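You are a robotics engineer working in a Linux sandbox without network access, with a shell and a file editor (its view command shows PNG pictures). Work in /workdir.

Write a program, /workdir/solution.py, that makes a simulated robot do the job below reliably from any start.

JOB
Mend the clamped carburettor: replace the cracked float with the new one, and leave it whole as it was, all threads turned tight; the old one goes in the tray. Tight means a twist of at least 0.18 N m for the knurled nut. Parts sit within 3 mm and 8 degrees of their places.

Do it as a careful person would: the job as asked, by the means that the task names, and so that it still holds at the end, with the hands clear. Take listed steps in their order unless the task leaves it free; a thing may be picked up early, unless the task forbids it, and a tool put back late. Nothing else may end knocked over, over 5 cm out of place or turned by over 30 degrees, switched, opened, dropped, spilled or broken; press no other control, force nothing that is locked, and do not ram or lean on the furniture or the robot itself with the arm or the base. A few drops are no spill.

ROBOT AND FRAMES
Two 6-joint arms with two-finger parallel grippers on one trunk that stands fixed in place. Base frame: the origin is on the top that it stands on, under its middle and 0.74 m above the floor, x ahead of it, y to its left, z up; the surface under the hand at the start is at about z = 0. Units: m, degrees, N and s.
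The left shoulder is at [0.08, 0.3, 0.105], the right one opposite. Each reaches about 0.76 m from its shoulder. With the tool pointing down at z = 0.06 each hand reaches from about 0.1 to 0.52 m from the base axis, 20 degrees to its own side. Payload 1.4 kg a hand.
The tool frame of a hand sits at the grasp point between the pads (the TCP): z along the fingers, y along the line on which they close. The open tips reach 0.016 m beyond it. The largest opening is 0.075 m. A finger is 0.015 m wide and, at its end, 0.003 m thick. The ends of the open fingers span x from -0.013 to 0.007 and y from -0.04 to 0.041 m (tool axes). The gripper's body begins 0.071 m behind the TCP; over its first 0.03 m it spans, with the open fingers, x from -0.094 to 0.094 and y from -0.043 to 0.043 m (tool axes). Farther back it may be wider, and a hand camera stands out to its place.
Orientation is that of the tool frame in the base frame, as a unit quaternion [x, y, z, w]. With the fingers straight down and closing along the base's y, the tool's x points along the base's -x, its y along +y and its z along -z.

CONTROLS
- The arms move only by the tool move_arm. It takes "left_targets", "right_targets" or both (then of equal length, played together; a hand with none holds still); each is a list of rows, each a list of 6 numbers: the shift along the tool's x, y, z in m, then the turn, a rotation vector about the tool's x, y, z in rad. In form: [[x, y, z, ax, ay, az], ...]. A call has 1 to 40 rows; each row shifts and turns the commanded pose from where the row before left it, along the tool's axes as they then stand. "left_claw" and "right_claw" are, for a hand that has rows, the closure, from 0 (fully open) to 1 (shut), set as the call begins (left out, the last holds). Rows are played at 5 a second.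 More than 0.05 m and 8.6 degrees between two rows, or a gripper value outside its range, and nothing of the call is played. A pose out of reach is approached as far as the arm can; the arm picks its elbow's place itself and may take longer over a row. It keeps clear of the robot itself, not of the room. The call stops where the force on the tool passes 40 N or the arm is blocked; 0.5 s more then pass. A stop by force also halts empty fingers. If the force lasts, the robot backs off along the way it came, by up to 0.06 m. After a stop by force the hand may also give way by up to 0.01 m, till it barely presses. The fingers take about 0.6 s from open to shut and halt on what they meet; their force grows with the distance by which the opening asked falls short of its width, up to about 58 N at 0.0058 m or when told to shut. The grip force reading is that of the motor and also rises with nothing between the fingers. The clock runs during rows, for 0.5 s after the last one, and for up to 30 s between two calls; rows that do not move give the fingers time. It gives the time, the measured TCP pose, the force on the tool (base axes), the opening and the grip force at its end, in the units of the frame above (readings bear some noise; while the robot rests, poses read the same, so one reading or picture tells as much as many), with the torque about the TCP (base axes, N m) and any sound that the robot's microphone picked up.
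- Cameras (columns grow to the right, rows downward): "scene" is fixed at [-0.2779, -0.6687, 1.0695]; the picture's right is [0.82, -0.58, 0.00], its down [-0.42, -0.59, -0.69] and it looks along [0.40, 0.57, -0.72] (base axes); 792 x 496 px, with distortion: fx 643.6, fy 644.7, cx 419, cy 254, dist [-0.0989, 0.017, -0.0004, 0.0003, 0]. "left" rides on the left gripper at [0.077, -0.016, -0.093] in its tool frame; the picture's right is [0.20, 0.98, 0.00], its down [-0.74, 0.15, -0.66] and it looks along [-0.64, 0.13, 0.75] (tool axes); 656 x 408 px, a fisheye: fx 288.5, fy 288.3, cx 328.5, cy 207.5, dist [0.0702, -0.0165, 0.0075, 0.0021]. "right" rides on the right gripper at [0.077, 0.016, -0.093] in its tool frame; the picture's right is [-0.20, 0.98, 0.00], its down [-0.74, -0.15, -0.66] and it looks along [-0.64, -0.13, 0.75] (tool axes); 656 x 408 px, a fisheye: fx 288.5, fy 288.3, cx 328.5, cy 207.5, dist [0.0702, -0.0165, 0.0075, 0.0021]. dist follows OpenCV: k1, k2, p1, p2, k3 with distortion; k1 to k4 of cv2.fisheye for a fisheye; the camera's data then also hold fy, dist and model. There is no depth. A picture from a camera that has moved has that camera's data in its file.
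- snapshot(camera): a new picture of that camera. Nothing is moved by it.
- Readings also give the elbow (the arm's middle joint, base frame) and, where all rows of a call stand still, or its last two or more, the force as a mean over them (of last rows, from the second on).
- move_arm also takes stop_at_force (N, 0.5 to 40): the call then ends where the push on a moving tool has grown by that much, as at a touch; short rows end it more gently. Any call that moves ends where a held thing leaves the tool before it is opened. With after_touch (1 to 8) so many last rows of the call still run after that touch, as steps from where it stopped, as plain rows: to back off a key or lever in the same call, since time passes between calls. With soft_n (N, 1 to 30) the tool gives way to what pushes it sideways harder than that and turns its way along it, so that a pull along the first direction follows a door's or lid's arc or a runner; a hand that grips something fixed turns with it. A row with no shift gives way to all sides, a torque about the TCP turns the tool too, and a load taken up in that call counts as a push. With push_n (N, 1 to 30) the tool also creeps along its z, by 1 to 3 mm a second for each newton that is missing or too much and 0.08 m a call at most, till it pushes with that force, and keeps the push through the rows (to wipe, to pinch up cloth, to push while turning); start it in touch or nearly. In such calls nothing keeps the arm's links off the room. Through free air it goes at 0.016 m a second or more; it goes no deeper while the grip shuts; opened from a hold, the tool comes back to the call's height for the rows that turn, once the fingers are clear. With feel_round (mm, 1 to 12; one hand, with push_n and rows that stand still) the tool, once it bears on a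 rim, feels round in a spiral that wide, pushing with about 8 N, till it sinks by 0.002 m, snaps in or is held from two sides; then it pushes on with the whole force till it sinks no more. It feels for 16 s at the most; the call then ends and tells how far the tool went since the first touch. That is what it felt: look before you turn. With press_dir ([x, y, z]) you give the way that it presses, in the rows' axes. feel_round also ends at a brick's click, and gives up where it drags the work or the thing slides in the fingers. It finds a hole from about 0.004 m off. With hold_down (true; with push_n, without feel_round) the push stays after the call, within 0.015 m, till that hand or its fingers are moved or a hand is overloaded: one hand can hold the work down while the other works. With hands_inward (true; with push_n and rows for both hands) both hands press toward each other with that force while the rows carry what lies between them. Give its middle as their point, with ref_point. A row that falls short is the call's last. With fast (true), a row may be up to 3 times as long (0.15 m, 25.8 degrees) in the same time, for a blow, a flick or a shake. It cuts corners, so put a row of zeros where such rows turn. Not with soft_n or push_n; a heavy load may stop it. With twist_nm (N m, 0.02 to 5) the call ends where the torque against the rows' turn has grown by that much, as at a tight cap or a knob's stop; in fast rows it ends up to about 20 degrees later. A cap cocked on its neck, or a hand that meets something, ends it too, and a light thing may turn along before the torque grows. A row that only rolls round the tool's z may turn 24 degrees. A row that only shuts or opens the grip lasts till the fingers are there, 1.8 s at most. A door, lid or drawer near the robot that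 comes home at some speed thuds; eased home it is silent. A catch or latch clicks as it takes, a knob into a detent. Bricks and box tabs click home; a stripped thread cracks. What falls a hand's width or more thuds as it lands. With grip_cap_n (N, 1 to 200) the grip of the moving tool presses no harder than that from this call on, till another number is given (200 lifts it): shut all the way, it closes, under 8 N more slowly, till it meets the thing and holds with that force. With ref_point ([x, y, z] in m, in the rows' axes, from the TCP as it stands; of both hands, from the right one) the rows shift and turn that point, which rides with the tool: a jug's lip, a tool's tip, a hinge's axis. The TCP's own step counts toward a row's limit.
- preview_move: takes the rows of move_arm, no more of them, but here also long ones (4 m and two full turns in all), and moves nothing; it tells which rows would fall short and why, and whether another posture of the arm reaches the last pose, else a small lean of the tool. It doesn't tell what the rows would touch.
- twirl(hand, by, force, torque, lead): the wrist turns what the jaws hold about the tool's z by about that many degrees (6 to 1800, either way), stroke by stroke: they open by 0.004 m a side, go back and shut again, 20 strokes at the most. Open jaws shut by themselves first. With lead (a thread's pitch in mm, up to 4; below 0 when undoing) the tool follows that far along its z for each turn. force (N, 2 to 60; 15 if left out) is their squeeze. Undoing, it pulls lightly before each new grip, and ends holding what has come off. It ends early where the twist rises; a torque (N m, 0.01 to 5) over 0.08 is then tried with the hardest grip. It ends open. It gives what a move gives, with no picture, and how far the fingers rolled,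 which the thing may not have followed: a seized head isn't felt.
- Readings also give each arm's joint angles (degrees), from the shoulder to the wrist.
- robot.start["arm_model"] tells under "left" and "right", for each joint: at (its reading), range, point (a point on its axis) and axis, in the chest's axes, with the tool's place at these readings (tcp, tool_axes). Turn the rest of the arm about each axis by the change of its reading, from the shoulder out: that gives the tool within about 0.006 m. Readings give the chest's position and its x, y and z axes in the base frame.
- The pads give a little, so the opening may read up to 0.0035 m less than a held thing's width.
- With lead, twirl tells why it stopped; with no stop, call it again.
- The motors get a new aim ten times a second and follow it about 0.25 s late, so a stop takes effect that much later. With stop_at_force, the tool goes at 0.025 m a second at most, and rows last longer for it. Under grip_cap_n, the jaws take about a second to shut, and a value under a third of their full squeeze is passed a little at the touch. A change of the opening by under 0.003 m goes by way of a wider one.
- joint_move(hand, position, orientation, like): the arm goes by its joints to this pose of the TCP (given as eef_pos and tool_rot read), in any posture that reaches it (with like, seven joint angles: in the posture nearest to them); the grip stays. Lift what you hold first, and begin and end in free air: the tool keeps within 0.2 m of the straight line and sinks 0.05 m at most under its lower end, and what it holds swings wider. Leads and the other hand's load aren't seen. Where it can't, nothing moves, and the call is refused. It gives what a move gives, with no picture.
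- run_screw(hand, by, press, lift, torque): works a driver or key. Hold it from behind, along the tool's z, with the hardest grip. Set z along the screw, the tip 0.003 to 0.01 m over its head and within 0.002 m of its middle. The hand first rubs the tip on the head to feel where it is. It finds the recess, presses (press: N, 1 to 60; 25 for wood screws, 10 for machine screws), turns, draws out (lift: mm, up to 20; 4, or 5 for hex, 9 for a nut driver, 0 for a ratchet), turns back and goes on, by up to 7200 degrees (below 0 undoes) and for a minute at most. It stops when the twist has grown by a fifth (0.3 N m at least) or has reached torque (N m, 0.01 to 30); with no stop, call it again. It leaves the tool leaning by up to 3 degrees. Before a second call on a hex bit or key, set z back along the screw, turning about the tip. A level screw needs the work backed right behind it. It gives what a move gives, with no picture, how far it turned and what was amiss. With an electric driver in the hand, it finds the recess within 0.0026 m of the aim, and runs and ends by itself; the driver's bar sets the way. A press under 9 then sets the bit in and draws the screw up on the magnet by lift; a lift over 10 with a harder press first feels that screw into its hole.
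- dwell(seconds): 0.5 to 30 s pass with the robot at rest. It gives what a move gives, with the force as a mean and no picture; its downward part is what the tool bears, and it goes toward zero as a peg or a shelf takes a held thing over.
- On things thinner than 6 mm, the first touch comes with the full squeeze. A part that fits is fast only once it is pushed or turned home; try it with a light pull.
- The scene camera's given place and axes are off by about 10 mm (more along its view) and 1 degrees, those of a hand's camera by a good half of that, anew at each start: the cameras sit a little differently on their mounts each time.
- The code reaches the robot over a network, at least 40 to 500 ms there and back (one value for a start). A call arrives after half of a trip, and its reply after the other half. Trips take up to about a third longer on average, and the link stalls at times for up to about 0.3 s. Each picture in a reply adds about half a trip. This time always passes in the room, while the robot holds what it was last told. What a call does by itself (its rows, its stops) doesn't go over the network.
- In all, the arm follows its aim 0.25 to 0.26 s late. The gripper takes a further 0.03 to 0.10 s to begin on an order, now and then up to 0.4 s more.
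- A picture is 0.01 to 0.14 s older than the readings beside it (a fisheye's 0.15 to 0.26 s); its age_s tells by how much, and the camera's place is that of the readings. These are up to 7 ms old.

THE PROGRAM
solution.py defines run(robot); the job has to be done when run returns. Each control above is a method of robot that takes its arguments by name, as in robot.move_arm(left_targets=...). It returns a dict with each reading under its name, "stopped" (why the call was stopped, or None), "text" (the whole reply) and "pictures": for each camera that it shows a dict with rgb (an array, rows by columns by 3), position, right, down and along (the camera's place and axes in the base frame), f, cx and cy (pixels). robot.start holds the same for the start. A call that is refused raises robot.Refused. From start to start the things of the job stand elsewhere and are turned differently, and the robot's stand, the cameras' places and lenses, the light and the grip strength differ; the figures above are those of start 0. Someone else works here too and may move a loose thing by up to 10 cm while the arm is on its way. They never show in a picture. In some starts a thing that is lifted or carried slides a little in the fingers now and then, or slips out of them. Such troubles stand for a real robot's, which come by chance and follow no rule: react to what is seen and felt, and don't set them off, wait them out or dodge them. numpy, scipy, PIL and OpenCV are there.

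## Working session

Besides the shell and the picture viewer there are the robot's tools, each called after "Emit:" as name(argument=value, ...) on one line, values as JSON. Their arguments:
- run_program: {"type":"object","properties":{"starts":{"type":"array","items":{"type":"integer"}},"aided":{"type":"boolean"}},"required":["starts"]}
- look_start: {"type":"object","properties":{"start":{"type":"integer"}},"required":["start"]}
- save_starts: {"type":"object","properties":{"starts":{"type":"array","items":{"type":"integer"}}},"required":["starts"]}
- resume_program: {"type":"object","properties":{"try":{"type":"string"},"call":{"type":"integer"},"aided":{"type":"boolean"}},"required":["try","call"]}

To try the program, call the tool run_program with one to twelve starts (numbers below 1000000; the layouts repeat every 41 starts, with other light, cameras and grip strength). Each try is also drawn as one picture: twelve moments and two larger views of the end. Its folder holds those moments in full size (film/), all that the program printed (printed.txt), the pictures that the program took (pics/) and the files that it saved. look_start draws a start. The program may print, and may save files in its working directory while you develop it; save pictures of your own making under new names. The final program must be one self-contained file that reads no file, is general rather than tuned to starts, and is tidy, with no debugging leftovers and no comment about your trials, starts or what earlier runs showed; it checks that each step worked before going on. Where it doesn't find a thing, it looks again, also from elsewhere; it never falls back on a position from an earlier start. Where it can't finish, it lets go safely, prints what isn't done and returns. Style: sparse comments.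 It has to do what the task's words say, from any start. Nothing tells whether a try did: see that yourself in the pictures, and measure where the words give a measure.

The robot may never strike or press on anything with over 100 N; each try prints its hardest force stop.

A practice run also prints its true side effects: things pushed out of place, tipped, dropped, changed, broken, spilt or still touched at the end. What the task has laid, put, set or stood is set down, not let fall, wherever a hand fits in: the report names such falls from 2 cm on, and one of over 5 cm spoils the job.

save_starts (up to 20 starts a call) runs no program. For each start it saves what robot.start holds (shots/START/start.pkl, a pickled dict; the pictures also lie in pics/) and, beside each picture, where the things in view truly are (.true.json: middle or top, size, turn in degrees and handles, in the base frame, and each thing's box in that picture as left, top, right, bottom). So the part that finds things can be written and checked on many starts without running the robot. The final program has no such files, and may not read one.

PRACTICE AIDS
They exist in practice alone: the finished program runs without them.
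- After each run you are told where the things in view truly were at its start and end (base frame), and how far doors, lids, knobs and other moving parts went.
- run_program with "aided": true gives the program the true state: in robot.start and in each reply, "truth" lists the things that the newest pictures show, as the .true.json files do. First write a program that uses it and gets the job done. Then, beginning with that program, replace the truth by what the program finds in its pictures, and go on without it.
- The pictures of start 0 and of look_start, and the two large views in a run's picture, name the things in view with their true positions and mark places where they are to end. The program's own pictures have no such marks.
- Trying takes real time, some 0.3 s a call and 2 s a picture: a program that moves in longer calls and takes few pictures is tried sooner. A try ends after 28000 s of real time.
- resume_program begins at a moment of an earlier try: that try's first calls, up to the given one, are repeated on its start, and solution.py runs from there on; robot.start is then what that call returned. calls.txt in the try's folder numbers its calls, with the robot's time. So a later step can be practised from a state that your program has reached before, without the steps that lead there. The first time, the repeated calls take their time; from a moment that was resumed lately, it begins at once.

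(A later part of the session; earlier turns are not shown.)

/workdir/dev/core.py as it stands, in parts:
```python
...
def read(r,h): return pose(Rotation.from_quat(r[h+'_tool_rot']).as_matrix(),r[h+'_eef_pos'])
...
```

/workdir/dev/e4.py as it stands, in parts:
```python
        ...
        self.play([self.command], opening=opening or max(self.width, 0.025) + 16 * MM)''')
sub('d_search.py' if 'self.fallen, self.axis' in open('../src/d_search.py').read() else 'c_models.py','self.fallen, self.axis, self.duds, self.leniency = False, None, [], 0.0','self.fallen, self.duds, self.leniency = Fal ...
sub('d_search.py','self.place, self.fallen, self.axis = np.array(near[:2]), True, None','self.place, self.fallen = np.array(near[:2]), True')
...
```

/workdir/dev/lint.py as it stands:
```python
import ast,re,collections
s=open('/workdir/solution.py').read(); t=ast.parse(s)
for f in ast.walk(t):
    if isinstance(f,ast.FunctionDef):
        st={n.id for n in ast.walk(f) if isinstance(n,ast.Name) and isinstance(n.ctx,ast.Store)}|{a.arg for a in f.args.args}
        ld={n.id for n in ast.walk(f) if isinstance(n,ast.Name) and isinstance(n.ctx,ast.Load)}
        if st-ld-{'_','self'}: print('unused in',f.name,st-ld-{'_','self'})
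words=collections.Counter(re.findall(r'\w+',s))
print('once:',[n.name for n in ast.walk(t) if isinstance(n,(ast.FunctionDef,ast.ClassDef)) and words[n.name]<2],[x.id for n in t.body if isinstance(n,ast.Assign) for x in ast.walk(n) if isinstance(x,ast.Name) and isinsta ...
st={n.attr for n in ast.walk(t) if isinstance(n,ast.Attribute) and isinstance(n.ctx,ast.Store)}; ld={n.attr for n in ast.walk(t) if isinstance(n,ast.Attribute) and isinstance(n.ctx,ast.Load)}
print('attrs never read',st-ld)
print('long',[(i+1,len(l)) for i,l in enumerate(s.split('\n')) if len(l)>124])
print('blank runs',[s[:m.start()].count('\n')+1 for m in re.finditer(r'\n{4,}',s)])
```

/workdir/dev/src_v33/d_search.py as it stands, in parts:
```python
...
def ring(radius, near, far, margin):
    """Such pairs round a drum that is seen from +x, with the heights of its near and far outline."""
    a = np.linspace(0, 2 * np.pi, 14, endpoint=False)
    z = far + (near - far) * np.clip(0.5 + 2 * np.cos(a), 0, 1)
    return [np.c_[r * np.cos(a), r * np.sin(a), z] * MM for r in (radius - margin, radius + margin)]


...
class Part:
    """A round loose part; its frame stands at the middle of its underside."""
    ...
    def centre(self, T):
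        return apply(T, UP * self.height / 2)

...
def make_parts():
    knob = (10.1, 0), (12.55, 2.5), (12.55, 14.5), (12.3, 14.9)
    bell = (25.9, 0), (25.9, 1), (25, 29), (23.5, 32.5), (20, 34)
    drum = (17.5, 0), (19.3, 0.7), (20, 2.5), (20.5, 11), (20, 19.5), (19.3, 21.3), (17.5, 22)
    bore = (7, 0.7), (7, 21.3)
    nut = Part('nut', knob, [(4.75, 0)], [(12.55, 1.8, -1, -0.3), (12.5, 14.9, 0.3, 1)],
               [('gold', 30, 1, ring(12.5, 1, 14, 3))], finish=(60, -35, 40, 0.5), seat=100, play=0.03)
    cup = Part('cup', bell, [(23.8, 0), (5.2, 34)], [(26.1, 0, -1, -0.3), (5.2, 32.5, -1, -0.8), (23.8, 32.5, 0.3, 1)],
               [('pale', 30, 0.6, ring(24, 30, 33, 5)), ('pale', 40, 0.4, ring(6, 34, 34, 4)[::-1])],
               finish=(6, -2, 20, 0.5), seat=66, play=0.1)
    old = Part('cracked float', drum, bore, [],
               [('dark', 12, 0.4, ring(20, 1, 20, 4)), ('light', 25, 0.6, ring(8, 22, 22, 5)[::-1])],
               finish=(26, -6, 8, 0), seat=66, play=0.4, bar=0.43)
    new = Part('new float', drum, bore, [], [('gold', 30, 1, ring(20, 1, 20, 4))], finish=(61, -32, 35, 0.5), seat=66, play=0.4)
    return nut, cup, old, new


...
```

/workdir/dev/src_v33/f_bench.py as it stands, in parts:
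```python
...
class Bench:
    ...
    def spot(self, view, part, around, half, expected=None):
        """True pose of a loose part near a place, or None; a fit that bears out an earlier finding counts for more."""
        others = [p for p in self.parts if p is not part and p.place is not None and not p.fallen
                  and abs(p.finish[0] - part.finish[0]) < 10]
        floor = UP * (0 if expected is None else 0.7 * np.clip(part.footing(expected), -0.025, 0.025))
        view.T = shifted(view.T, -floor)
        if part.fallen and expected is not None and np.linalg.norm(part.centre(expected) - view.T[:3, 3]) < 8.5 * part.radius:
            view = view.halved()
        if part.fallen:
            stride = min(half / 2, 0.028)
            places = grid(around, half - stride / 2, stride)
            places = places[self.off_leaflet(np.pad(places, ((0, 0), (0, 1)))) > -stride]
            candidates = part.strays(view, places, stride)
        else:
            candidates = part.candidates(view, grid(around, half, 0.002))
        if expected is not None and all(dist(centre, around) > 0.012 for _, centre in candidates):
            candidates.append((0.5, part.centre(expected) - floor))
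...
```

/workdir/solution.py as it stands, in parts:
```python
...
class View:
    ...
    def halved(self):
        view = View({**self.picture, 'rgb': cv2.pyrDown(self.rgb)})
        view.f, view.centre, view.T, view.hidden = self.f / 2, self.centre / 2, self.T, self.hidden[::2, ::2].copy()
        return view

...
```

```bash
cd /workdir && python - <<'E'
import re
p='src/d_search.py'; s=open(p).read()
a="""    new = Part('new float', drum, bore, [], [('gold', 30, 1, ring(20, 1, 20, 4))], finish=(61, -32, 35, 0.5), seat=66, play=0.4)
"""
b="""    new = Part('new float', drum, bore, [], [('gold', 30, 1, ring(20, 1, 20, 4))],
               finish=(61, -32, 35, 0.5), seat=66, play=0.4)
"""
assert a in s; open(p,'w').write(s.replace(a,b))
p='src/f_bench.py'; s=open(p).read()
a="""        if part.fallen and expected is not None and np.linalg.norm(part.centre(expected) - view.T[:3, 3]) < 8.5 * part.radius:
            view = view.halved()
"""
b="""        close = expected is not None and np.linalg.norm(part.centre(expected) - view.T[:3, 3]) < 8.5 * part.radius
        if part.fallen and close:
            view = view.halved()
"""
assert a in s; open(p,'w').write(s.replace(a,b))
p='src/c_models.py'; s=open(p).read(); print(repr(s[-80:]))
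p2='src/d_search.py'; print(repr(open(p2).read()[:40]))
open(p,'w').write(s.rstrip('\n')+'\n')
E
dev/final.sh; python dev/lint.py; sed -n 376,384p solution.py; awk 'length>124' solution.py; sed -n 928,1006p solution.py
```

```text
'[piece], side, width))\n    view.cover(view.hidden, T, box(16, 130, -100, -63))\n\n'
'\n\n# ------------------------------------'
python3.13: No module named pyflakes
 1782 10781 85884 solution.py
once: [] []
attrs never read set()
long []
blank runs []
    solid = np.vstack([FINGER_BACK, FINGER_BACK * [1, 0, 1], FINGER_PAD, FINGER_TIP, FINGER_ROOT])
    for side in (-1, 1):
        for piece in (solid[:, 2] > -0.013, solid[:, 2] < -0.005):
            view.cover(view.hidden, T, finger(solid[piece], side, width))
    view.cover(view.hidden, T, box(16, 130, -100, -63))


# ---------------------------------------------------------------- searching

    def strain(self, arm, poses, part=None):
        """How much speaks against some tool poses at one place; under 4 is good."""
        xy = poses[0][:2, 3]
        ignore = [arm, part] + ['tray'] * int(self.in_tray(xy)) + ['carburettor'] * self.on_carb(xy)
        gaps = np.min([self.gaps(apply(T, hand(part.opening if part else OPEN)), ignore) for T in poses], 0)
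        snags = sum(dist(xy, T[:3, 3]) < 0.03 and swivel(T, poses[0]) < 17 * DEG for T in arm.snags)
        turn = abs(wrap(heading(poses[0]) - arm.chain.bearing(xy)))
        crowding = np.maximum(0.02 - gaps, 0).sum() / 0.006 + np.maximum(-gaps, 0).sum() / 0.002
        return turn / 2 + arm.lean(poses[-1]) / DEG + crowding + 4 * snags

    def stance(self, arm, xy, part=None):
        """Strain and heading of the best way for this arm to work at a place from straight above."""
        heights = (0.085, 0.138) if self.on_carb(xy) else (0.02, 0.055)
        return min((self.strain(arm, [down(xy, z, yaw) for z in heights], part), yaw)
                   for yaw in arm.chain.bearing(xy) + TURNS)

    def withdraw(self, arms):
        for arm in arms:
            if np.linalg.norm((arm.tool - self.home(arm))[:3, 3]) > 0.03:
                self.swing(arm, self.home(arm))

    def travel(self, arm, goal):
        self.withdraw(other for other in self.arms if other is not arm)
        self.swing(arm, goal)

    def swing(self, arm, goal):
        if arm.astray:
            arm.glide(shifted(arm.tool, UP * max(0, min(0.03, HIGH - arm.tool[2, 3]))), free=False)
            arm.resume()
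        for start in (arm.tool, backed(arm.tool, 0.05), shifted(arm.tool, (self.home(arm) - arm.tool)[:3, 3] / 4)):
            for route in self.routes(arm, start, goal):
                route = join([arm.tool, start], 0.01) + route
                if arm.reaches(route):
                    return arm.follow(route)
        arm.snags.append(goal)
        raise Blocked('the robot is in its own way')

    def routes(self, arm, start, goal):
        """Ways to rise, swing round the arm's base over everything but the leaflet, and come down; the best first."""
        chain, z = arm.chain, max(HIGH, goal[2, 3])
        if arm.load:
            z = max(z, STUD_TOP + 0.016 + apply(arm.grip, arm.load.solid)[:, 2].max())
        ends = np.array([(dist(T[:3, 3], chain.base), chain.bearing(T[:3, 3]),
                          wrap(heading(T) - chain.bearing(T[:3, 3]))) for T in (start, goal)])
        if dist(start[:3, 3], goal[:3, 3]) < 0.025 and abs(ends[1, 2] - ends[0, 2]) < 10 * DEG:
            z = max(start[2, 3], goal[2, 3])
        options = []
        for tuck in [0.6] + [r for r in (0.32, 0.28, 0.24, 0.2, 0.16) if r < ends[:, 0].max()]:
            knots = [ends[0], *np.minimum(ends, [tuck, np.inf, np.inf]), ends[1]]
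            polar = [ends[0]]
            for a, b in zip(knots, knots[1:]):
                rows = np.abs(b - a) / [0.03, 5.5 * DEG, 7 * DEG]
                polar += list(np.linspace(a, b, int(np.ceil(max(rows[0], rows[1] + rows[2]))) + 1)[1:])
            path = [down(chain.base + r * np.array([np.cos(b), np.sin(b)]), z, b + turn) for r, b, turn in polar]
            room = np.array([self.headroom(arm, T) for T in path])
            options.append((min(room.min() - min(room[0], room[-1], 0.025), -0.002) + tuck / 100, path))
        options.sort(key=lambda option: -option[0])
        return [join([start, path[0]], 0.02) + path[1:] + join([path[-1], goal], 0.02)
                for room, path in options if room > options[0][0] - 0.015]

    def home(self, arm):
        out = np.sign(arm.chain.base[1]) * 40 * DEG
        return down(arm.chain.base + 0.16 * np.array([np.cos(out), np.sin(out)]), HIGH, out)

    def overview(self, picture):
        """Note the leaflet, the tray and the carburettor's likely places in a picture of the scene camera."""
        view = View(picture)
        view.T[:2, 3] += self.scene_error
        (score, T), = sweep(view, LEAFLET_PATTERN, grid((0.33, 0.15), (0.13, 0.3), 0.01),
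                            np.arange(-126, -53, 4) * DEG, 1)
        if score > self.leaflet_score:
            self.leaflet, self.leaflet_score = T, min(score, 0.6)
        self.cover_leaflet(view)
        plates = sweep(view, PLATE_PATTERN, grid(*BENCH, 0.008), np.arange(0, 180, 15) * DEG)
        (score, T), = sweep(view, TRAY_PATTERN, grid(*BENCH, 0.012), np.arange(0, 180, 20) * DEG, 1)
        if score > self.tray_score:
            self.tray, self.tray_score = T, score
        return view, plates
```

```bash
cd /workdir && cp -r src dev/src_v34 && cp solution.py dev/solution_v34.py
```

```text
(no output)
```

Emit:
run_program(starts=[88,89,90,91,92,93,94,95,96,97,98,99], aided=false)

```text
start 88: the program ran to its end; ended at 458 s after 220 calls; force stops 0; side effects: none; picture: runs/038_start88/film.png
truly, at the start (base frame, m): clamped carburettor middle [0.15, 0.038, 0.053], turned -136.0 degrees; new float middle [0.323, 0.087, 0.011], turned 27.0 degrees; float cup middle [0.15, 0.038, 0.083], turned -136.0 degrees; knurled nut middle [0.15, 0.038, 0.107], turned -136.0 degrees; scrap top [0.174, -0.133, 0.004], turned -89.0 degrees; idle screw middle [0.483, -0.252, 0.079], turned to 180.0 degrees (shut 0.0, open 540.0); choke knob middle [0.448, -0.218, 0.054], slid to 0.0 (shut 0.0, open 0.013); throttle lever middle [0.47, -0.243, 0.047], turned to -0.0 degrees (shut 0.0, open 75.0); carburettor leaflet middle [0.412, 0.364, 0.133], turned -101.0 degrees; stripped carburettor middle [0.493, -0.208, 0.046], turned -70.0 degrees; oily cotton waste middle [0.367, -0.134, 0.016]; float pin middle [0.553, -0.324, 0.001], turned -37.0 degrees; jet needle middle [0.57, -0.289, 0.001], turned -44.0 degrees; big screwdriver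 middle [0.307, -0.361, 0.013], turned 33.0 degrees; fallen leaf middle [0.484, -0.452, 0.001], turned -120.0 degrees; float bowl middle [0.572, -0.396, 0.02], turned -48.0 degrees
truly, at the end (base frame, m): clamped carburettor middle [0.15, 0.038, 0.053], turned -136.0 degrees; float cup middle [0.151, 0.038, 0.083], turned -136.0 degrees; knurled nut middle [0.15, 0.038, 0.107], turned -44.0 degrees; cracked float middle [0.175, -0.135, 0.015], turned -110.0 degrees; scrap top [0.174, -0.133, 0.004], turned -89.0 degrees; big screwdriver middle [0.307, -0.361, 0.013], turned 33.0 degrees; sweet wrapper middle [0.233, 0.559, 0.0], its own corners [[0.211, 0.556, 0.0], [0.249, 0.545, 0.0], [0.255, 0.562, 0.0], [0.216, 0.574, 0.0]], 100% lying open; carburettor leaflet middle [0.412, 0.364, 0.133], turned -101.0 degrees; tray middle [0.174, -0.133, 0.012], turned -89.0 degrees; choke knob middle [0.448, -0.218, 0.054], slid to 0.0 (shut 0.0, open 0.013); idle screw middle [0.483, -0.252, 0.079], turned to 180.0 degrees (shut 0.0, open 540.0); throttle lever middle [0.47, -0.243, 0.047], turned to -0.0 degrees (shut 0.0, open 75.0); oily cotton waste middle [0.367, -0.134, 0.016]; pilot jet middle [0.495, -0.215, 0.083], turned -70.0 degrees; stripped carburettor middle [0.493, -0.208, 0.046], turned -70.0 degrees; float pin middle [0.553, -0.324, 0.001], turned -37.0 degrees
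truly, parts that move: idle screw turns from 0 (shut) to 540 (open) degrees: 180 at the start, 180 to 180 on the way, 180 at the end; choke knob slides from 0 (shut) to 13 (open) mm: 0 at the start, 0 to 0 on the way, 0 at the end; throttle lever turns from 0 (shut) to 75 (open) degrees: -0 at the start, -0 to -0 on the way, -0 at the end
The nut took a twist of 0.35 N m.
Done.

start 89: the program ran to its end; ended at 525 s after 275 calls; force stops 0; side effects: none; picture: runs/038_start89/film.png
truly, at the start (base frame, m): clamped carburettor middle [0.225, 0.005, 0.053], turned -102.0 degrees; new float middle [0.289, 0.132, 0.011], turned 62.0 degrees; float cup middle [0.225, 0.005, 0.083], turned -102.0 degrees; knurled nut middle [0.225, 0.005, 0.107], turned -102.0 degrees; scrap top [0.175, -0.202, 0.004], turned -87.0 degrees; choke knob middle [0.448, -0.318, 0.054], slid to 0.0 (shut 0.0, open 0.013); pilot jet middle [0.495, -0.315, 0.083], turned -70.0 degrees; idle screw middle [0.483, -0.352, 0.079], turned to 180.0 degrees (shut 0.0, open 540.0); throttle lever middle [0.47, -0.343, 0.047], turned to -0.0 degrees (shut 0.0, open 75.0); oily cotton waste middle [0.367, -0.234, 0.016]; stripped carburettor middle [0.493, -0.308, 0.046], turned -70.0 degrees; carburettor leaflet middle [0.43, 0.22, 0.133], turned -90.0 degrees; bowl screw middle [0.51, -0.189, 0.003], turned 72.0 degrees; bowl screw middle [0.56, -0.237, 0.003], turned 9.0 degrees; twin float middle [0.554, -0.201, 0.009], turned -67.0 degrees; plunger nut middle [0.528, -0.164, 0.006], turned -125.0 degrees
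truly, at the end (base frame, m): clamped carburettor middle [0.225, 0.005, 0.053], turned -102.0 degrees; new float middle [0.224, 0.006, 0.077], turned 145.0 degrees; float cup middle [0.225, 0.006, 0.083], turned -129.0 degrees; knurled nut middle [0.225, 0.005, 0.107], turned -79.0 degrees; cracked float middle [0.179, -0.204, 0.015], turned 178.0 degrees; scrap top [0.175, -0.202, 0.004], turned -87.0 degrees; sweet wrapper middle [0.233, 0.459, 0.0], its own corners [[0.211, 0.456, 0.0], [0.249, 0.445, 0.0], [0.255, 0.462, 0.0], [0.216, 0.474, 0.0]], 100% lying open; big screwdriver middle [0.307, -0.461, 0.013], turned 33.0 degrees; tray middle [0.175, -0.202, 0.012], turned -87.0 degrees; oily cotton waste middle [0.367, -0.234, 0.016]; choke knob middle [0.448, -0.318, 0.054], slid to 0.0 (shut 0.0, open 0.013); throttle lever middle [0.47, -0.343, 0.047], turned to -0.0 degrees (shut 0.0, open 75.0); idle screw middle [0.483, -0.352, 0.079], turned to 180.0 degrees (shut 0.0, open 540.0); fallen leaf middle [0.02, 0.63, 0.002], turned 153.0 degrees; pilot jet middle [0.495, -0.315, 0.083], turned -70.0 degrees; carburettor leaflet middle [0.43, 0.22, 0.133], turned -90.0 degrees
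truly, parts that move: choke knob slides from 0 (shut) to 13 (open) mm: 0 at the start, 0 to 0 on the way, 0 at the end; idle screw turns from 0 (shut) to 540 (open) degrees: 180 at the start, 180 to 180 on the way, 180 at the end; throttle lever turns from 0 (shut) to 75 (open) degrees: -0 at the start, -0 to -0 on the way, -0 at the end
The nut took a twist of 0.36 N m.
Done.

start 90: the program ran to its end; ended at 499 s after 239 calls; force stops 0; side effects: none; picture: runs/038_start90/film.png
truly, at the start (base frame, m): clamped carburettor middle [0.164, 0.067, 0.053], turned -64.0 degrees; new float middle [0.175, 0.232, 0.011], turned -14.0 degrees; float cup middle [0.164, 0.067, 0.083], turned -64.0 degrees; knurled nut middle [0.164, 0.067, 0.107], turned -64.0 degrees; scrap top [0.159, -0.163, 0.004], turned -60.0 degrees; idle screw middle [0.433, -0.302, 0.079], turned to 180.0 degrees (shut 0.0, open 540.0); pilot jet middle [0.445, -0.265, 0.083], turned -70.0 degrees; choke knob middle [0.398, -0.268, 0.054], slid to 0.0 (shut 0.0, open 0.013); throttle lever middle [0.42, -0.293, 0.047], turned to -0.0 degrees (shut 0.0, open 75.0); stripped carburettor middle [0.443, -0.258, 0.046], turned -70.0 degrees; sweet wrapper middle [0.183, 0.509, 0.0], its own corners [[0.161, 0.506, 0.0], [0.199, 0.495, 0.0], [0.205, 0.512, 0.0], [0.166, 0.524, 0.0]], 100% lying open; pebble middle [0.162, 0.497, 0.002], turned -40.0 degrees; oily cotton waste middle [0.317, -0.184, 0.016]; jet needle middle [0.52, -0.339, 0.001], turned -44.0 degrees; float pin middle [0.503, -0.374, 0.001], turned -37.0 degrees; bowl screw middle [0.51, -0.187, 0.003], turned 9.0 degrees
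truly, at the end (base frame, m): clamped carburettor middle [0.164, 0.067, 0.053], turned -64.0 degrees; float cup middle [0.165, 0.068, 0.083], turned -66.0 degrees; knurled nut middle [0.164, 0.067, 0.107], turned 109.0 degrees; cracked float middle [0.165, -0.162, 0.015], turned -16.0 degrees; scrap top [0.159, -0.163, 0.004], turned -60.0 degrees; big screwdriver middle [0.257, -0.411, 0.013], turned 33.0 degrees; carburettor leaflet middle [0.375, 0.282, 0.133], turned -89.0 degrees; choke knob middle [0.398, -0.268, 0.054], slid to 0.0 (shut 0.0, open 0.013); idle screw middle [0.433, -0.302, 0.079], turned to 180.0 degrees (shut 0.0, open 540.0); tray middle [0.159, -0.163, 0.012], turned -60.0 degrees; throttle lever middle [0.42, -0.293, 0.047], turned to -0.0 degrees (shut 0.0, open 75.0); oily cotton waste middle [0.317, -0.184, 0.016]; pilot jet middle [0.445, -0.265, 0.083], turned -70.0 degrees; stripped carburettor middle [0.443, -0.258, 0.046], turned -70.0 degrees; float bowl middle [0.522, -0.446, 0.02], turned -48.0 degrees; jet needle middle [0.52, -0.339, 0.001], turned -44.0 degrees
truly, parts that move: idle screw turns from 0 (shut) to 540 (open) degrees: 180 at the start, 180 to 180 on the way, 180 at the end; choke knob slides from 0 (shut) to 13 (open) mm: 0 at the start, 0 to 0 on the way, 0 at the end; throttle lever turns from 0 (shut) to 75 (open) degrees: -0 at the start, -0 to -0 on the way, -0 at the end
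The nut took a twist of 0.35 N m.
Done.

start 91: the program ran to its end; ended at 548 s after 241 calls; force stops 0; side effects: none; picture: runs/038_start91/film.png
truly, at the start (base frame, m): clamped carburettor middle [0.245, -0.118, 0.053], turned -111.0 degrees; new float middle [0.247, 0.017, 0.011], turned 33.0 degrees; float cup middle [0.245, -0.118, 0.083], turned -111.0 degrees; knurled nut middle [0.245, -0.118, 0.107], turned -111.0 degrees; scrap top [0.226, -0.334, 0.004], turned -86.0 degrees; oily cotton waste middle [0.367, -0.334, 0.016]; choke knob middle [0.448, -0.418, 0.054], slid to 0.0 (shut 0.0, open 0.013); sweet wrapper middle [0.233, 0.359, 0.0], its own corners [[0.211, 0.356, 0.0], [0.249, 0.345, 0.0], [0.255, 0.362, 0.0], [0.216, 0.374, 0.0]], 100% lying open; pebble middle [0.212, 0.347, 0.002], turned -40.0 degrees; bowl screw middle [0.51, -0.289, 0.003], turned 72.0 degrees; stripped carburettor middle [0.493, -0.408, 0.046], turned -70.0 degrees; plunger nut middle [0.528, -0.264, 0.006], turned -125.0 degrees; throttle lever middle [0.47, -0.443, 0.047], turned to -0.0 degrees (shut 0.0, open 75.0); idle screw middle [0.483, -0.452, 0.079], turned to 180.0 degrees (shut 0.0, open 540.0); twin float middle [0.554, -0.301, 0.009], turned -67.0 degrees; bowl screw middle [0.559, -0.245, 0.003], turned -69.0 degrees
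truly, at the end (base frame, m): clamped carburettor middle [0.245, -0.118, 0.053], turned -111.0 degrees; new float middle [0.244, -0.118, 0.077], turned 17.0 degrees; float cup middle [0.244, -0.118, 0.083], turned -112.0 degrees; knurled nut middle [0.245, -0.118, 0.107], turned 55.0 degrees; cracked float middle [0.225, -0.337, 0.015], turned 133.0 degrees; scrap top [0.226, -0.334, 0.004], turned -86.0 degrees; pebble middle [0.212, 0.347, 0.002], turned -40.0 degrees; sweet wrapper middle [0.233, 0.359, 0.0], its own corners [[0.211, 0.356, 0.0], [0.249, 0.345, 0.0], [0.255, 0.362, 0.0], [0.216, 0.374, 0.0]], 100% lying open; tray middle [0.226, -0.334, 0.012], turned -86.0 degrees; oily cotton waste middle [0.367, -0.334, 0.016]; big screwdriver middle [0.307, -0.561, 0.013], turned 33.0 degrees; choke knob middle [0.448, -0.418, 0.054], slid to 0.0 (shut 0.0, open 0.013); throttle lever middle [0.47, -0.443, 0.047], turned to -0.0 degrees (shut 0.0, open 75.0); idle screw middle [0.483, -0.452, 0.079], turned to 180.0 degrees (shut 0.0, open 540.0); pilot jet middle [0.495, -0.415, 0.083], turned -70.0 degrees; stripped carburettor middle [0.493, -0.408, 0.046], turned -70.0 degrees
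truly, parts that move: choke knob slides from 0 (shut) to 13 (open) mm: 0 at the start, 0 to 0 on the way, 0 at the end; throttle lever turns from 0 (shut) to 75 (open) degrees: -0 at the start, -0 to -0 on the way, -0 at the end; idle screw turns from 0 (shut) to 540 (open) degrees: 180 at the start, 180 to 180 on the way, 180 at the end
The nut took a twist of 0.37 N m.
Done.

start 92: the program ran to its end; ended at 796 s after 373 calls; force stops 0; side effects: cf nut on the floor; picture: runs/038_start92/film.png
truly, at the start (base frame, m): clamped carburettor middle [0.232, 0.008, 0.053], turned -48.0 degrees; new float middle [0.246, 0.175, 0.011], turned -38.0 degrees; float cup middle [0.232, 0.008, 0.083], turned -48.0 degrees; knurled nut middle [0.232, 0.008, 0.107], turned -48.0 degrees; scrap top [0.185, -0.18, 0.004], turned -115.0 degrees; choke knob middle [0.448, -0.318, 0.054], slid to 0.0 (shut 0.0, open 0.013); pilot jet middle [0.495, -0.315, 0.083], turned -70.0 degrees; idle screw middle [0.483, -0.352, 0.079], turned to 180.0 degrees (shut 0.0, open 540.0); throttle lever middle [0.47, -0.343, 0.047], turned to -0.0 degrees (shut 0.0, open 75.0); stripped carburettor middle [0.493, -0.308, 0.046], turned -70.0 degrees; oily cotton waste middle [0.367, -0.234, 0.016]; carburettor leaflet middle [0.426, 0.242, 0.133], turned -91.0 degrees; bowl screw middle [0.51, -0.189, 0.003], turned 72.0 degrees; bowl screw middle [0.56, -0.237, 0.003], turned 9.0 degrees; twin float middle [0.554, -0.201, 0.009], turned -67.0 degrees; pebble middle [0.212, 0.447, 0.002], turned -40.0 degrees
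truly, at the end (base frame, m): clamped carburettor middle [0.232, 0.008, 0.053], turned -48.0 degrees; float cup middle [0.232, 0.008, 0.083], turned -113.0 degrees; knurled nut middle [-1.316, -0.402, -0.727], turned -141.0 degrees; cracked float middle [0.185, -0.179, 0.015], turned -4.0 degrees; scrap top [0.185, -0.18, 0.004], turned -115.0 degrees; pebble middle [0.212, 0.447, 0.002], turned -40.0 degrees; sweet wrapper middle [0.233, 0.459, 0.0], its own corners [[0.211, 0.456, 0.0], [0.249, 0.445, 0.0], [0.255, 0.462, 0.0], [0.216, 0.474, 0.0]], 100% lying open; big screwdriver middle [0.307, -0.461, 0.013], turned 33.0 degrees; tray middle [0.185, -0.18, 0.012], turned -115.0 degrees; carburettor leaflet middle [0.426, 0.242, 0.133], turned -91.0 degrees; oily cotton waste middle [0.367, -0.234, 0.016]; choke knob middle [0.448, -0.318, 0.054], slid to 0.0 (shut 0.0, open 0.013); throttle lever middle [0.47, -0.343, 0.047], turned to -0.0 degrees (shut 0.0, open 75.0); idle screw middle [0.483, -0.352, 0.079], turned to 180.0 degrees (shut 0.0, open 540.0); fallen leaf middle [0.02, 0.63, 0.002], turned 153.0 degrees; pilot jet middle [0.495, -0.315, 0.083], turned -70.0 degrees
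truly, parts that move: choke knob slides from 0 (shut) to 13 (open) mm: 0 at the start, 0 to 0 on the way, 0 at the end; idle screw turns from 0 (shut) to 540 (open) degrees: 180 at the start, 180 to 180 on the way, 180 at the end; throttle lever turns from 0 (shut) to 75 (open) degrees: -0 at the start, -0 to -0 on the way, -0 at the end
Trying again: the fingers missed the nut.
Trying again: the cracked float slipped from the fingers.
Trying again: the cup does not go down over the stud.
Trying again: the cup does not go down over the stud.
Trying again: the cup does not go down over the stud.
Trying again: the cup does not go down over the stud.
Trying again: the cup does not go down over the stud.
Trying again: the nut slipped from the fingers.
Stopped: the nut is nowhere to be seen. Not done: screw the nut tight; check the work.

start 93: the program ran to its end; ended at 469 s after 233 calls; force stops 0; side effects: none; picture: runs/038_start93/film.png
truly, at the start (base frame, m): clamped carburettor middle [0.216, -0.099, 0.053], turned -96.0 degrees; new float middle [0.254, 0.031, 0.011], turned 79.0 degrees; float cup middle [0.216, -0.099, 0.083], turned -96.0 degrees; knurled nut middle [0.216, -0.099, 0.107], turned -96.0 degrees; scrap top [0.223, -0.254, 0.004], turned -118.0 degrees; oily cotton waste middle [0.367, -0.284, 0.016]; choke knob middle [0.448, -0.368, 0.054], slid to 0.0 (shut 0.0, open 0.013); stripped carburettor middle [0.493, -0.358, 0.046], turned -70.0 degrees; throttle lever middle [0.47, -0.393, 0.047], turned to -0.0 degrees (shut 0.0, open 75.0); carburettor leaflet middle [0.432, 0.189, 0.133], turned -93.0 degrees; bowl screw middle [0.51, -0.239, 0.003], turned 72.0 degrees; sweet wrapper middle [0.233, 0.409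, 0.0], its own corners [[0.211, 0.406, 0.0], [0.249, 0.395, 0.0], [0.255, 0.412, 0.0], [0.216, 0.424, 0.0]], 100% lying open; pebble middle [0.212, 0.397, 0.002], turned -40.0 degrees; plunger nut middle [0.528, -0.214, 0.006], turned -125.0 degrees; twin float middle [0.554, -0.251, 0.009], turned -67.0 degrees; bowl screw middle [0.56, -0.287, 0.003], turned 9.0 degrees
truly, at the end (base frame, m): clamped carburettor middle [0.216, -0.099, 0.053], turned -96.0 degrees; new float middle [0.215, -0.1, 0.077], turned 10.0 degrees; float cup middle [0.215, -0.099, 0.083], turned -88.0 degrees; knurled nut middle [0.216, -0.099, 0.107], turned 82.0 degrees; cracked float middle [0.223, -0.253, 0.015], turned -72.0 degrees; scrap top [0.223, -0.254, 0.004], turned -118.0 degrees; pebble middle [0.212, 0.397, 0.002], turned -40.0 degrees; sweet wrapper middle [0.233, 0.409, 0.0], its own corners [[0.211, 0.406, 0.0], [0.249, 0.395, 0.0], [0.255, 0.412, 0.0], [0.216, 0.424, 0.0]], 100% lying open; big screwdriver middle [0.307, -0.511, 0.013], turned 33.0 degrees; tray middle [0.223, -0.254, 0.012], turned -118.0 degrees; oily cotton waste middle [0.367, -0.284, 0.016]; choke knob middle [0.448, -0.368, 0.054], slid to 0.0 (shut 0.0, open 0.013); throttle lever middle [0.47, -0.393, 0.047], turned to -0.0 degrees (shut 0.0, open 75.0); idle screw middle [0.483, -0.402, 0.079], turned to 180.0 degrees (shut 0.0, open 540.0); carburettor leaflet middle [0.432, 0.189, 0.133], turned -93.0 degrees; pilot jet middle [0.495, -0.365, 0.083], turned -70.0 degrees
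truly, parts that move: choke knob slides from 0 (shut) to 13 (open) mm: 0 at the start, 0 to 0 on the way, 0 at the end; throttle lever turns from 0 (shut) to 75 (open) degrees: -0 at the start, -0 to -0 on the way, -0 at the end; idle screw turns from 0 (shut) to 540 (open) degrees: 180 at the start, 180 to 180 on the way, 180 at the end
The nut took a twist of 0.36 N m.
Done.

start 94: the program ran to its end; ended at 507 s after 234 calls; force stops 0; side effects: none; picture: runs/038_start94/film.png
truly, at the start (base frame, m): clamped carburettor middle [0.165, 0.037, 0.053], turned -73.0 degrees; new float middle [0.211, 0.186, 0.011], turned 2.0 degrees; float cup middle [0.165, 0.037, 0.083], turned -73.0 degrees; knurled nut middle [0.165, 0.037, 0.107], turned -73.0 degrees; scrap top [0.184, -0.108, 0.004], turned -87.0 degrees; idle screw middle [0.483, -0.252, 0.079], turned to 180.0 degrees (shut 0.0, open 540.0); choke knob middle [0.448, -0.218, 0.054], slid to 0.0 (shut 0.0, open 0.013); throttle lever middle [0.47, -0.243, 0.047], turned to -0.0 degrees (shut 0.0, open 75.0); carburettor leaflet middle [0.426, 0.331, 0.133], turned -88.0 degrees; stripped carburettor middle [0.493, -0.208, 0.046], turned -70.0 degrees; oily cotton waste middle [0.367, -0.134, 0.016]; jet needle middle [0.57, -0.289, 0.001], turned -44.0 degrees; big screwdriver middle [0.307, -0.361, 0.013], turned 33.0 degrees; fallen leaf middle [0.484, -0.452, 0.001], turned -120.0 degrees; float bowl middle [0.572, -0.396, 0.02], turned -48.0 degrees; bowl screw middle [0.51, -0.089, 0.003], turned 72.0 degrees
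truly, at the end (base frame, m): clamped carburettor middle [0.165, 0.037, 0.053], turned -73.0 degrees; float cup middle [0.165, 0.038, 0.083], turned -136.0 degrees; knurled nut middle [0.165, 0.037, 0.107], turned 102.0 degrees; cracked float middle [0.186, -0.111, 0.015], turned -80.0 degrees; scrap top [0.184, -0.108, 0.004], turned -87.0 degrees; big screwdriver middle [0.307, -0.361, 0.013], turned 33.0 degrees; carburettor leaflet middle [0.426, 0.331, 0.133], turned -88.0 degrees; tray middle [0.184, -0.108, 0.012], turned -87.0 degrees; choke knob middle [0.448, -0.218, 0.054], slid to 0.0 (shut 0.0, open 0.013); fallen leaf middle [0.484, -0.452, 0.001], turned -120.0 degrees; idle screw middle [0.483, -0.252, 0.079], turned to 180.0 degrees (shut 0.0, open 540.0); throttle lever middle [0.47, -0.243, 0.047], turned to -0.0 degrees (shut 0.0, open 75.0); oily cotton waste middle [0.367, -0.134, 0.016]; pilot jet middle [0.495, -0.215, 0.083], turned -70.0 degrees; fallen leaf middle [0.02, 0.73, 0.002], turned 153.0 degrees; stripped carburettor middle [0.493, -0.208, 0.046], turned -70.0 degrees
truly, parts that move: idle screw turns from 0 (shut) to 540 (open) degrees: 180 at the start, 180 to 180 on the way, 180 at the end; choke knob slides from 0 (shut) to 13 (open) mm: 0 at the start, 0 to 0 on the way, 0 at the end; throttle lever turns from 0 (shut) to 75 (open) degrees: -0 at the start, -0 to -0 on the way, -0 at the end
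The nut took a twist of 0.35 N m.
Done.

start 95: the program ran to its end; ended at 541 s after 239 calls; force stops 0; side effects: none; picture: runs/038_start95/film.png
truly, at the start (base frame, m): clamped carburettor middle [0.196, 0.029, 0.053], turned -87.0 degrees; new float middle [0.25, 0.194, 0.011], turned -64.0 degrees; float cup middle [0.196, 0.029, 0.083], turned -87.0 degrees; knurled nut middle [0.196, 0.029, 0.107], turned -87.0 degrees; scrap top [0.185, -0.203, 0.004], turned -63.0 degrees; choke knob middle [0.448, -0.318, 0.054], slid to 0.0 (shut 0.0, open 0.013); pilot jet middle [0.495, -0.315, 0.083], turned -70.0 degrees; idle screw middle [0.483, -0.352, 0.079], turned to 180.0 degrees (shut 0.0, open 540.0); throttle lever middle [0.47, -0.343, 0.047], turned to -0.0 degrees (shut 0.0, open 75.0); carburettor leaflet middle [0.42, 0.243, 0.133], turned -88.0 degrees; stripped carburettor middle [0.493, -0.308, 0.046], turned -70.0 degrees; oily cotton waste middle [0.367, -0.234, 0.016]; bowl screw middle [0.51, -0.189, 0.003], turned 72.0 degrees; bowl screw middle [0.56, -0.237, 0.003], turned 9.0 degrees; twin float middle [0.554, -0.201, 0.009], turned -67.0 degrees; plunger nut middle [0.528, -0.164, 0.006], turned -125.0 degrees
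truly, at the end (base frame, m): clamped carburettor middle [0.197, 0.029, 0.053], turned -87.0 degrees; float cup middle [0.196, 0.03, 0.083], turned -103.0 degrees; knurled nut middle [0.197, 0.029, 0.107], turned -104.0 degrees; cracked float middle [0.183, -0.203, 0.015], turned 3.0 degrees; scrap top [0.185, -0.203, 0.004], turned -63.0 degrees; sweet wrapper middle [0.233, 0.459, 0.0], its own corners [[0.211, 0.456, 0.0], [0.249, 0.445, 0.0], [0.255, 0.462, 0.0], [0.216, 0.474, 0.0]], 100% lying open; big screwdriver middle [0.307, -0.461, 0.013], turned 33.0 degrees; tray middle [0.185, -0.203, 0.012], turned -63.0 degrees; oily cotton waste middle [0.367, -0.234, 0.016]; carburettor leaflet middle [0.42, 0.243, 0.133], turned -88.0 degrees; choke knob middle [0.448, -0.318, 0.054], slid to 0.0 (shut 0.0, open 0.013); throttle lever middle [0.47, -0.343, 0.047], turned to -0.0 degrees (shut 0.0, open 75.0); fallen leaf middle [0.02, 0.63, 0.002], turned 153.0 degrees; idle screw middle [0.483, -0.352, 0.079], turned to 180.0 degrees (shut 0.0, open 540.0); pilot jet middle [0.495, -0.315, 0.083], turned -70.0 degrees; stripped carburettor middle [0.493, -0.308, 0.046], turned -70.0 degrees
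truly, parts that move: choke knob slides from 0 (shut) to 13 (open) mm: 0 at the start, 0 to 0 on the way, 0 at the end; idle screw turns from 0 (shut) to 540 (open) degrees: 180 at the start, 180 to 180 on the way, 180 at the end; throttle lever turns from 0 (shut) to 75 (open) degrees: -0 at the start, -0 to -0 on the way, -0 at the end
The nut took a twist of 0.37 N m.
Done.

start 96: the program ran to its end; ended at 504 s after 230 calls; force stops 0; side effects: none; picture: runs/038_start96/film.png
truly, at the start (base frame, m): clamped carburettor middle [0.155, 0.014, 0.053], turned -25.0 degrees; new float middle [0.221, 0.167, 0.011], turned 146.0 degrees; float cup middle [0.155, 0.014, 0.083], turned -25.0 degrees; knurled nut middle [0.155, 0.014, 0.107], turned -25.0 degrees; scrap top [0.21, -0.201, 0.004], turned -110.0 degrees; choke knob middle [0.448, -0.318, 0.054], slid to 0.0 (shut 0.0, open 0.013); pilot jet middle [0.495, -0.315, 0.083], turned -70.0 degrees; idle screw middle [0.483, -0.352, 0.079], turned to 180.0 degrees (shut 0.0, open 540.0); throttle lever middle [0.47, -0.343, 0.047], turned to -0.0 degrees (shut 0.0, open 75.0); oily cotton waste middle [0.367, -0.234, 0.016]; stripped carburettor middle [0.493, -0.308, 0.046], turned -70.0 degrees; carburettor leaflet middle [0.434, 0.254, 0.133], turned -78.0 degrees; bowl screw middle [0.51, -0.189, 0.003], turned 72.0 degrees; bowl screw middle [0.56, -0.237, 0.003], turned 9.0 degrees; twin float middle [0.554, -0.201, 0.009], turned -67.0 degrees; plunger nut middle [0.528, -0.164, 0.006], turned -125.0 degrees
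truly, at the end (base frame, m): clamped carburettor middle [0.155, 0.014, 0.053], turned -25.0 degrees; float cup middle [0.155, 0.015, 0.083], turned 0.0 degrees; knurled nut middle [0.155, 0.014, 0.107], turned 150.0 degrees; cracked float middle [0.211, -0.204, 0.015], turned -68.0 degrees; scrap top [0.21, -0.201, 0.004], turned -110.0 degrees; sweet wrapper middle [0.233, 0.459, 0.0], its own corners [[0.211, 0.456, 0.0], [0.249, 0.445, 0.0], [0.255, 0.462, 0.0], [0.216, 0.474, 0.0]], 100% lying open; big screwdriver middle [0.307, -0.461, 0.013], turned 33.0 degrees; tray middle [0.21, -0.201, 0.012], turned -110.0 degrees; oily cotton waste middle [0.367, -0.234, 0.016]; carburettor leaflet middle [0.434, 0.254, 0.133], turned -78.0 degrees; choke knob middle [0.448, -0.318, 0.054], slid to 0.0 (shut 0.0, open 0.013); throttle lever middle [0.47, -0.343, 0.047], turned to -0.0 degrees (shut 0.0, open 75.0); idle screw middle [0.483, -0.352, 0.079], turned to 180.0 degrees (shut 0.0, open 540.0); pilot jet middle [0.495, -0.315, 0.083], turned -70.0 degrees; stripped carburettor middle [0.493, -0.308, 0.046], turned -70.0 degrees; fallen leaf middle [0.484, -0.552, 0.001], turned -120.0 degrees
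truly, parts that move: choke knob slides from 0 (shut) to 13 (open) mm: 0 at the start, 0 to 0 on the way, 0 at the end; idle screw turns from 0 (shut) to 540 (open) degrees: 180 at the start, 180 to 180 on the way, 180 at the end; throttle lever turns from 0 (shut) to 75 (open) degrees: -0 at the start, -0 to -0 on the way, -0 at the end
The nut took a twist of 0.34 N m.
Done.

start 97: the program ran to its end; ended at 805 s after 310 calls; force stops 0; side effects: none; picture: runs/038_start97/film.png
truly, at the start (base frame, m): clamped carburettor middle [0.223, -0.033, 0.053], turned -62.0 degrees; new float middle [0.244, 0.164, 0.011], turned 21.0 degrees; float cup middle [0.223, -0.033, 0.083], turned -62.0 degrees; knurled nut middle [0.223, -0.033, 0.107], turned -62.0 degrees; scrap top [0.183, -0.216, 0.004], turned -65.0 degrees; choke knob middle [0.448, -0.318, 0.054], slid to 0.0 (shut 0.0, open 0.013); pilot jet middle [0.495, -0.315, 0.083], turned -70.0 degrees; idle screw middle [0.483, -0.352, 0.079], turned to 180.0 degrees (shut 0.0, open 540.0); throttle lever middle [0.47, -0.343, 0.047], turned to -0.0 degrees (shut 0.0, open 75.0); stripped carburettor middle [0.493, -0.308, 0.046], turned -70.0 degrees; oily cotton waste middle [0.367, -0.234, 0.016]; carburettor leaflet middle [0.434, 0.255, 0.133], turned -95.0 degrees; bowl screw middle [0.51, -0.189, 0.003], turned 72.0 degrees; bowl screw middle [0.56, -0.237, 0.003], turned 9.0 degrees; twin float middle [0.554, -0.201, 0.009], turned -67.0 degrees; plunger nut middle [0.528, -0.164, 0.006], turned -125.0 degrees
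truly, at the end (base frame, m): clamped carburettor middle [0.223, -0.033, 0.053], turned -62.0 degrees; float cup middle [0.222, -0.033, 0.083], turned -70.0 degrees; knurled nut middle [0.016, 0.056, 0.008], turned 86.0 degrees; cracked float middle [0.182, -0.215, 0.015], turned -29.0 degrees; scrap top [0.183, -0.216, 0.004], turned -65.0 degrees; pebble middle [0.212, 0.447, 0.002], turned -40.0 degrees; sweet wrapper middle [0.233, 0.459, 0.0], its own corners [[0.211, 0.456, 0.0], [0.249, 0.445, 0.0], [0.255, 0.462, 0.0], [0.216, 0.474, 0.0]], 100% lying open; big screwdriver middle [0.307, -0.461, 0.013], turned 33.0 degrees; tray middle [0.183, -0.216, 0.012], turned -65.0 degrees; oily cotton waste middle [0.367, -0.234, 0.016]; carburettor leaflet middle [0.434, 0.255, 0.133], turned -95.0 degrees; fallen leaf middle [0.02, 0.63, 0.002], turned 153.0 degrees; choke knob middle [0.448, -0.318, 0.054], slid to 0.0 (shut 0.0, open 0.013); throttle lever middle [0.47, -0.343, 0.047], turned to -0.0 degrees (shut 0.0, open 75.0); idle screw middle [0.483, -0.352, 0.079], turned to 180.0 degrees (shut 0.0, open 540.0); pilot jet middle [0.495, -0.315, 0.083], turned -70.0 degrees
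truly, parts that move: choke knob slides from 0 (shut) to 13 (open) mm: 0 at the start, 0 to 0 on the way, 0 at the end; idle screw turns from 0 (shut) to 540 (open) degrees: 180 at the start, 180 to 180 on the way, 180 at the end; throttle lever turns from 0 (shut) to 75 (open) degrees: -0 at the start, -0 to -0 on the way, -0 at the end
Trying again: the nut slipped from the fingers.
Trying again: the nut was not where it had been.
Trying again: the nut was not where it had been.
Trying again: the nut was not where it had been.
Trying again: the nut was not where it had been.
Trying again: the nut was not where it had been.
Trying again: the nut was not where it had been.
Trying again: the nut was not where it had been.
Trying again: the nut was not where it had been.
Trying again: the nut was not where it had been.
Trying again: the nut was not where it had been.
Trying again: the arm was held up.
Trying again: the nut was not where it had been.
Trying again: the nut was not where it had been.
Stopped: too many tries went wrong. Not done: screw the nut tight; check the work.

start 98: the program ran to its end; ended at 513 s after 262 calls; force stops 0; side effects: none; picture: runs/038_start98/film.png
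truly, at the start (base frame, m): clamped carburettor middle [0.183, 0.002, 0.053], turned -93.0 degrees; new float middle [0.152, 0.141, 0.011], turned 72.0 degrees; float cup middle [0.183, 0.002, 0.083], turned -93.0 degrees; knurled nut middle [0.183, 0.002, 0.107], turned -93.0 degrees; idle screw middle [0.433, -0.302, 0.079], turned to 180.0 degrees (shut 0.0, open 540.0); pilot jet middle [0.445, -0.265, 0.083], turned -70.0 degrees; choke knob middle [0.398, -0.268, 0.054], slid to 0.0 (shut 0.0, open 0.013); throttle lever middle [0.42, -0.293, 0.047], turned to -0.0 degrees (shut 0.0, open 75.0); stripped carburettor middle [0.443, -0.258, 0.046], turned -70.0 degrees; sweet wrapper middle [0.183, 0.509, 0.0], its own corners [[0.161, 0.506, 0.0], [0.199, 0.495, 0.0], [0.205, 0.512, 0.0], [0.166, 0.524, 0.0]], 100% lying open; pebble middle [0.162, 0.497, 0.002], turned -40.0 degrees; oily cotton waste middle [0.317, -0.184, 0.016]; jet needle middle [0.52, -0.339, 0.001], turned -44.0 degrees; float pin middle [0.503, -0.374, 0.001], turned -37.0 degrees; bowl screw middle [0.46, -0.139, 0.003], turned 72.0 degrees; twin float middle [0.504, -0.151, 0.009], turned -67.0 degrees
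truly, at the end (base frame, m): clamped carburettor middle [0.183, 0.002, 0.053], turned -93.0 degrees; float cup middle [0.183, 0.002, 0.083], turned -91.0 degrees; knurled nut middle [0.183, 0.002, 0.107], turned -59.0 degrees; cracked float middle [0.173, -0.155, 0.015], turned -36.0 degrees; scrap top [0.166, -0.155, 0.004], turned -99.0 degrees; big screwdriver middle [0.257, -0.411, 0.013], turned 33.0 degrees; carburettor leaflet middle [0.378, 0.295, 0.133], turned -91.0 degrees; choke knob middle [0.398, -0.268, 0.054], slid to 0.0 (shut 0.0, open 0.013); idle screw middle [0.433, -0.302, 0.079], turned to 180.0 degrees (shut 0.0, open 540.0); throttle lever middle [0.42, -0.293, 0.047], turned to -0.0 degrees (shut 0.0, open 75.0); tray middle [0.166, -0.155, 0.012], turned -99.0 degrees; oily cotton waste middle [0.316, -0.185, 0.016]; pilot jet middle [0.445, -0.265, 0.083], turned -70.0 degrees; fallen leaf middle [0.434, -0.502, 0.001], turned -120.0 degrees; stripped carburettor middle [0.443, -0.258, 0.046], turned -70.0 degrees; float pin middle [0.503, -0.374, 0.001], turned -37.0 degrees
truly, parts that move: idle screw turns from 0 (shut) to 540 (open) degrees: 180 at the start, 180 to 180 on the way, 180 at the end; choke knob slides from 0 (shut) to 13 (open) mm: 0 at the start, 0 to 0 on the way, 0 at the end; throttle lever turns from 0 (shut) to 75 (open) degrees: -0 at the start, -0 to -0 on the way, -0 at the end
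The nut took a twist of 0.38 N m.
Done.

start 99: the program ran to its end; ended at 543 s after 278 calls; force stops 0; side effects: none; picture: runs/038_start99/film.png
truly, at the start (base frame, m): clamped carburettor middle [0.24, -0.012, 0.053], turned -82.0 degrees; new float middle [0.221, 0.247, 0.011], turned 18.0 degrees; float cup middle [0.24, -0.012, 0.083], turned -82.0 degrees; knurled nut middle [0.24, -0.012, 0.107], turned -82.0 degrees; scrap top [0.183, -0.233, 0.004], turned -82.0 degrees; choke knob middle [0.448, -0.318, 0.054], slid to 0.0 (shut 0.0, open 0.013); pilot jet middle [0.495, -0.315, 0.083], turned -70.0 degrees; idle screw middle [0.483, -0.352, 0.079], turned to 180.0 degrees (shut 0.0, open 540.0); throttle lever middle [0.47, -0.343, 0.047], turned to -0.0 degrees (shut 0.0, open 75.0); oily cotton waste middle [0.367, -0.234, 0.016]; stripped carburettor middle [0.493, -0.308, 0.046], turned -70.0 degrees; carburettor leaflet middle [0.433, 0.23, 0.133], turned -86.0 degrees; bowl screw middle [0.51, -0.189, 0.003], turned 72.0 degrees; bowl screw middle [0.56, -0.237, 0.003], turned 9.0 degrees; twin float middle [0.554, -0.201, 0.009], turned -67.0 degrees; pebble middle [0.212, 0.447, 0.002], turned -40.0 degrees
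truly, at the end (base frame, m): clamped carburettor middle [0.24, -0.012, 0.053], turned -82.0 degrees; float cup middle [0.24, -0.011, 0.083], turned -102.0 degrees; knurled nut middle [0.24, -0.012, 0.107], turned 8.0 degrees; cracked float middle [0.183, -0.233, 0.015], turned -144.0 degrees; scrap top [0.183, -0.233, 0.004], turned -82.0 degrees; pebble middle [0.212, 0.447, 0.002], turned -40.0 degrees; sweet wrapper middle [0.233, 0.459, 0.0], its own corners [[0.211, 0.456, 0.0], [0.249, 0.445, 0.0], [0.255, 0.462, 0.0], [0.216, 0.474, 0.0]], 100% lying open; big screwdriver middle [0.307, -0.461, 0.013], turned 33.0 degrees; tray middle [0.183, -0.233, 0.012], turned -82.0 degrees; carburettor leaflet middle [0.433, 0.23, 0.133], turned -86.0 degrees; oily cotton waste middle [0.367, -0.234, 0.016]; choke knob middle [0.448, -0.318, 0.054], slid to 0.0 (shut 0.0, open 0.013); fallen leaf middle [0.02, 0.63, 0.002], turned 153.0 degrees; throttle lever middle [0.47, -0.343, 0.047], turned to -0.0 degrees (shut 0.0, open 75.0); idle screw middle [0.483, -0.352, 0.079], turned to 180.0 degrees (shut 0.0, open 540.0); pilot jet middle [0.495, -0.315, 0.083], turned -70.0 degrees
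truly, parts that move: choke knob slides from 0 (shut) to 13 (open) mm: 0 at the start, 0 to 0 on the way, 0 at the end; idle screw turns from 0 (shut) to 540 (open) degrees: 180 at the start, 180 to 180 on the way, 180 at the end; throttle lever turns from 0 (shut) to 75 (open) degrees: -0 at the start, -0 to -0 on the way, -0 at the end
Trying again: the new float has been moved.
Trying again: the arm was held up.
The nut took a twist of 0.35 N m.
Done.
```

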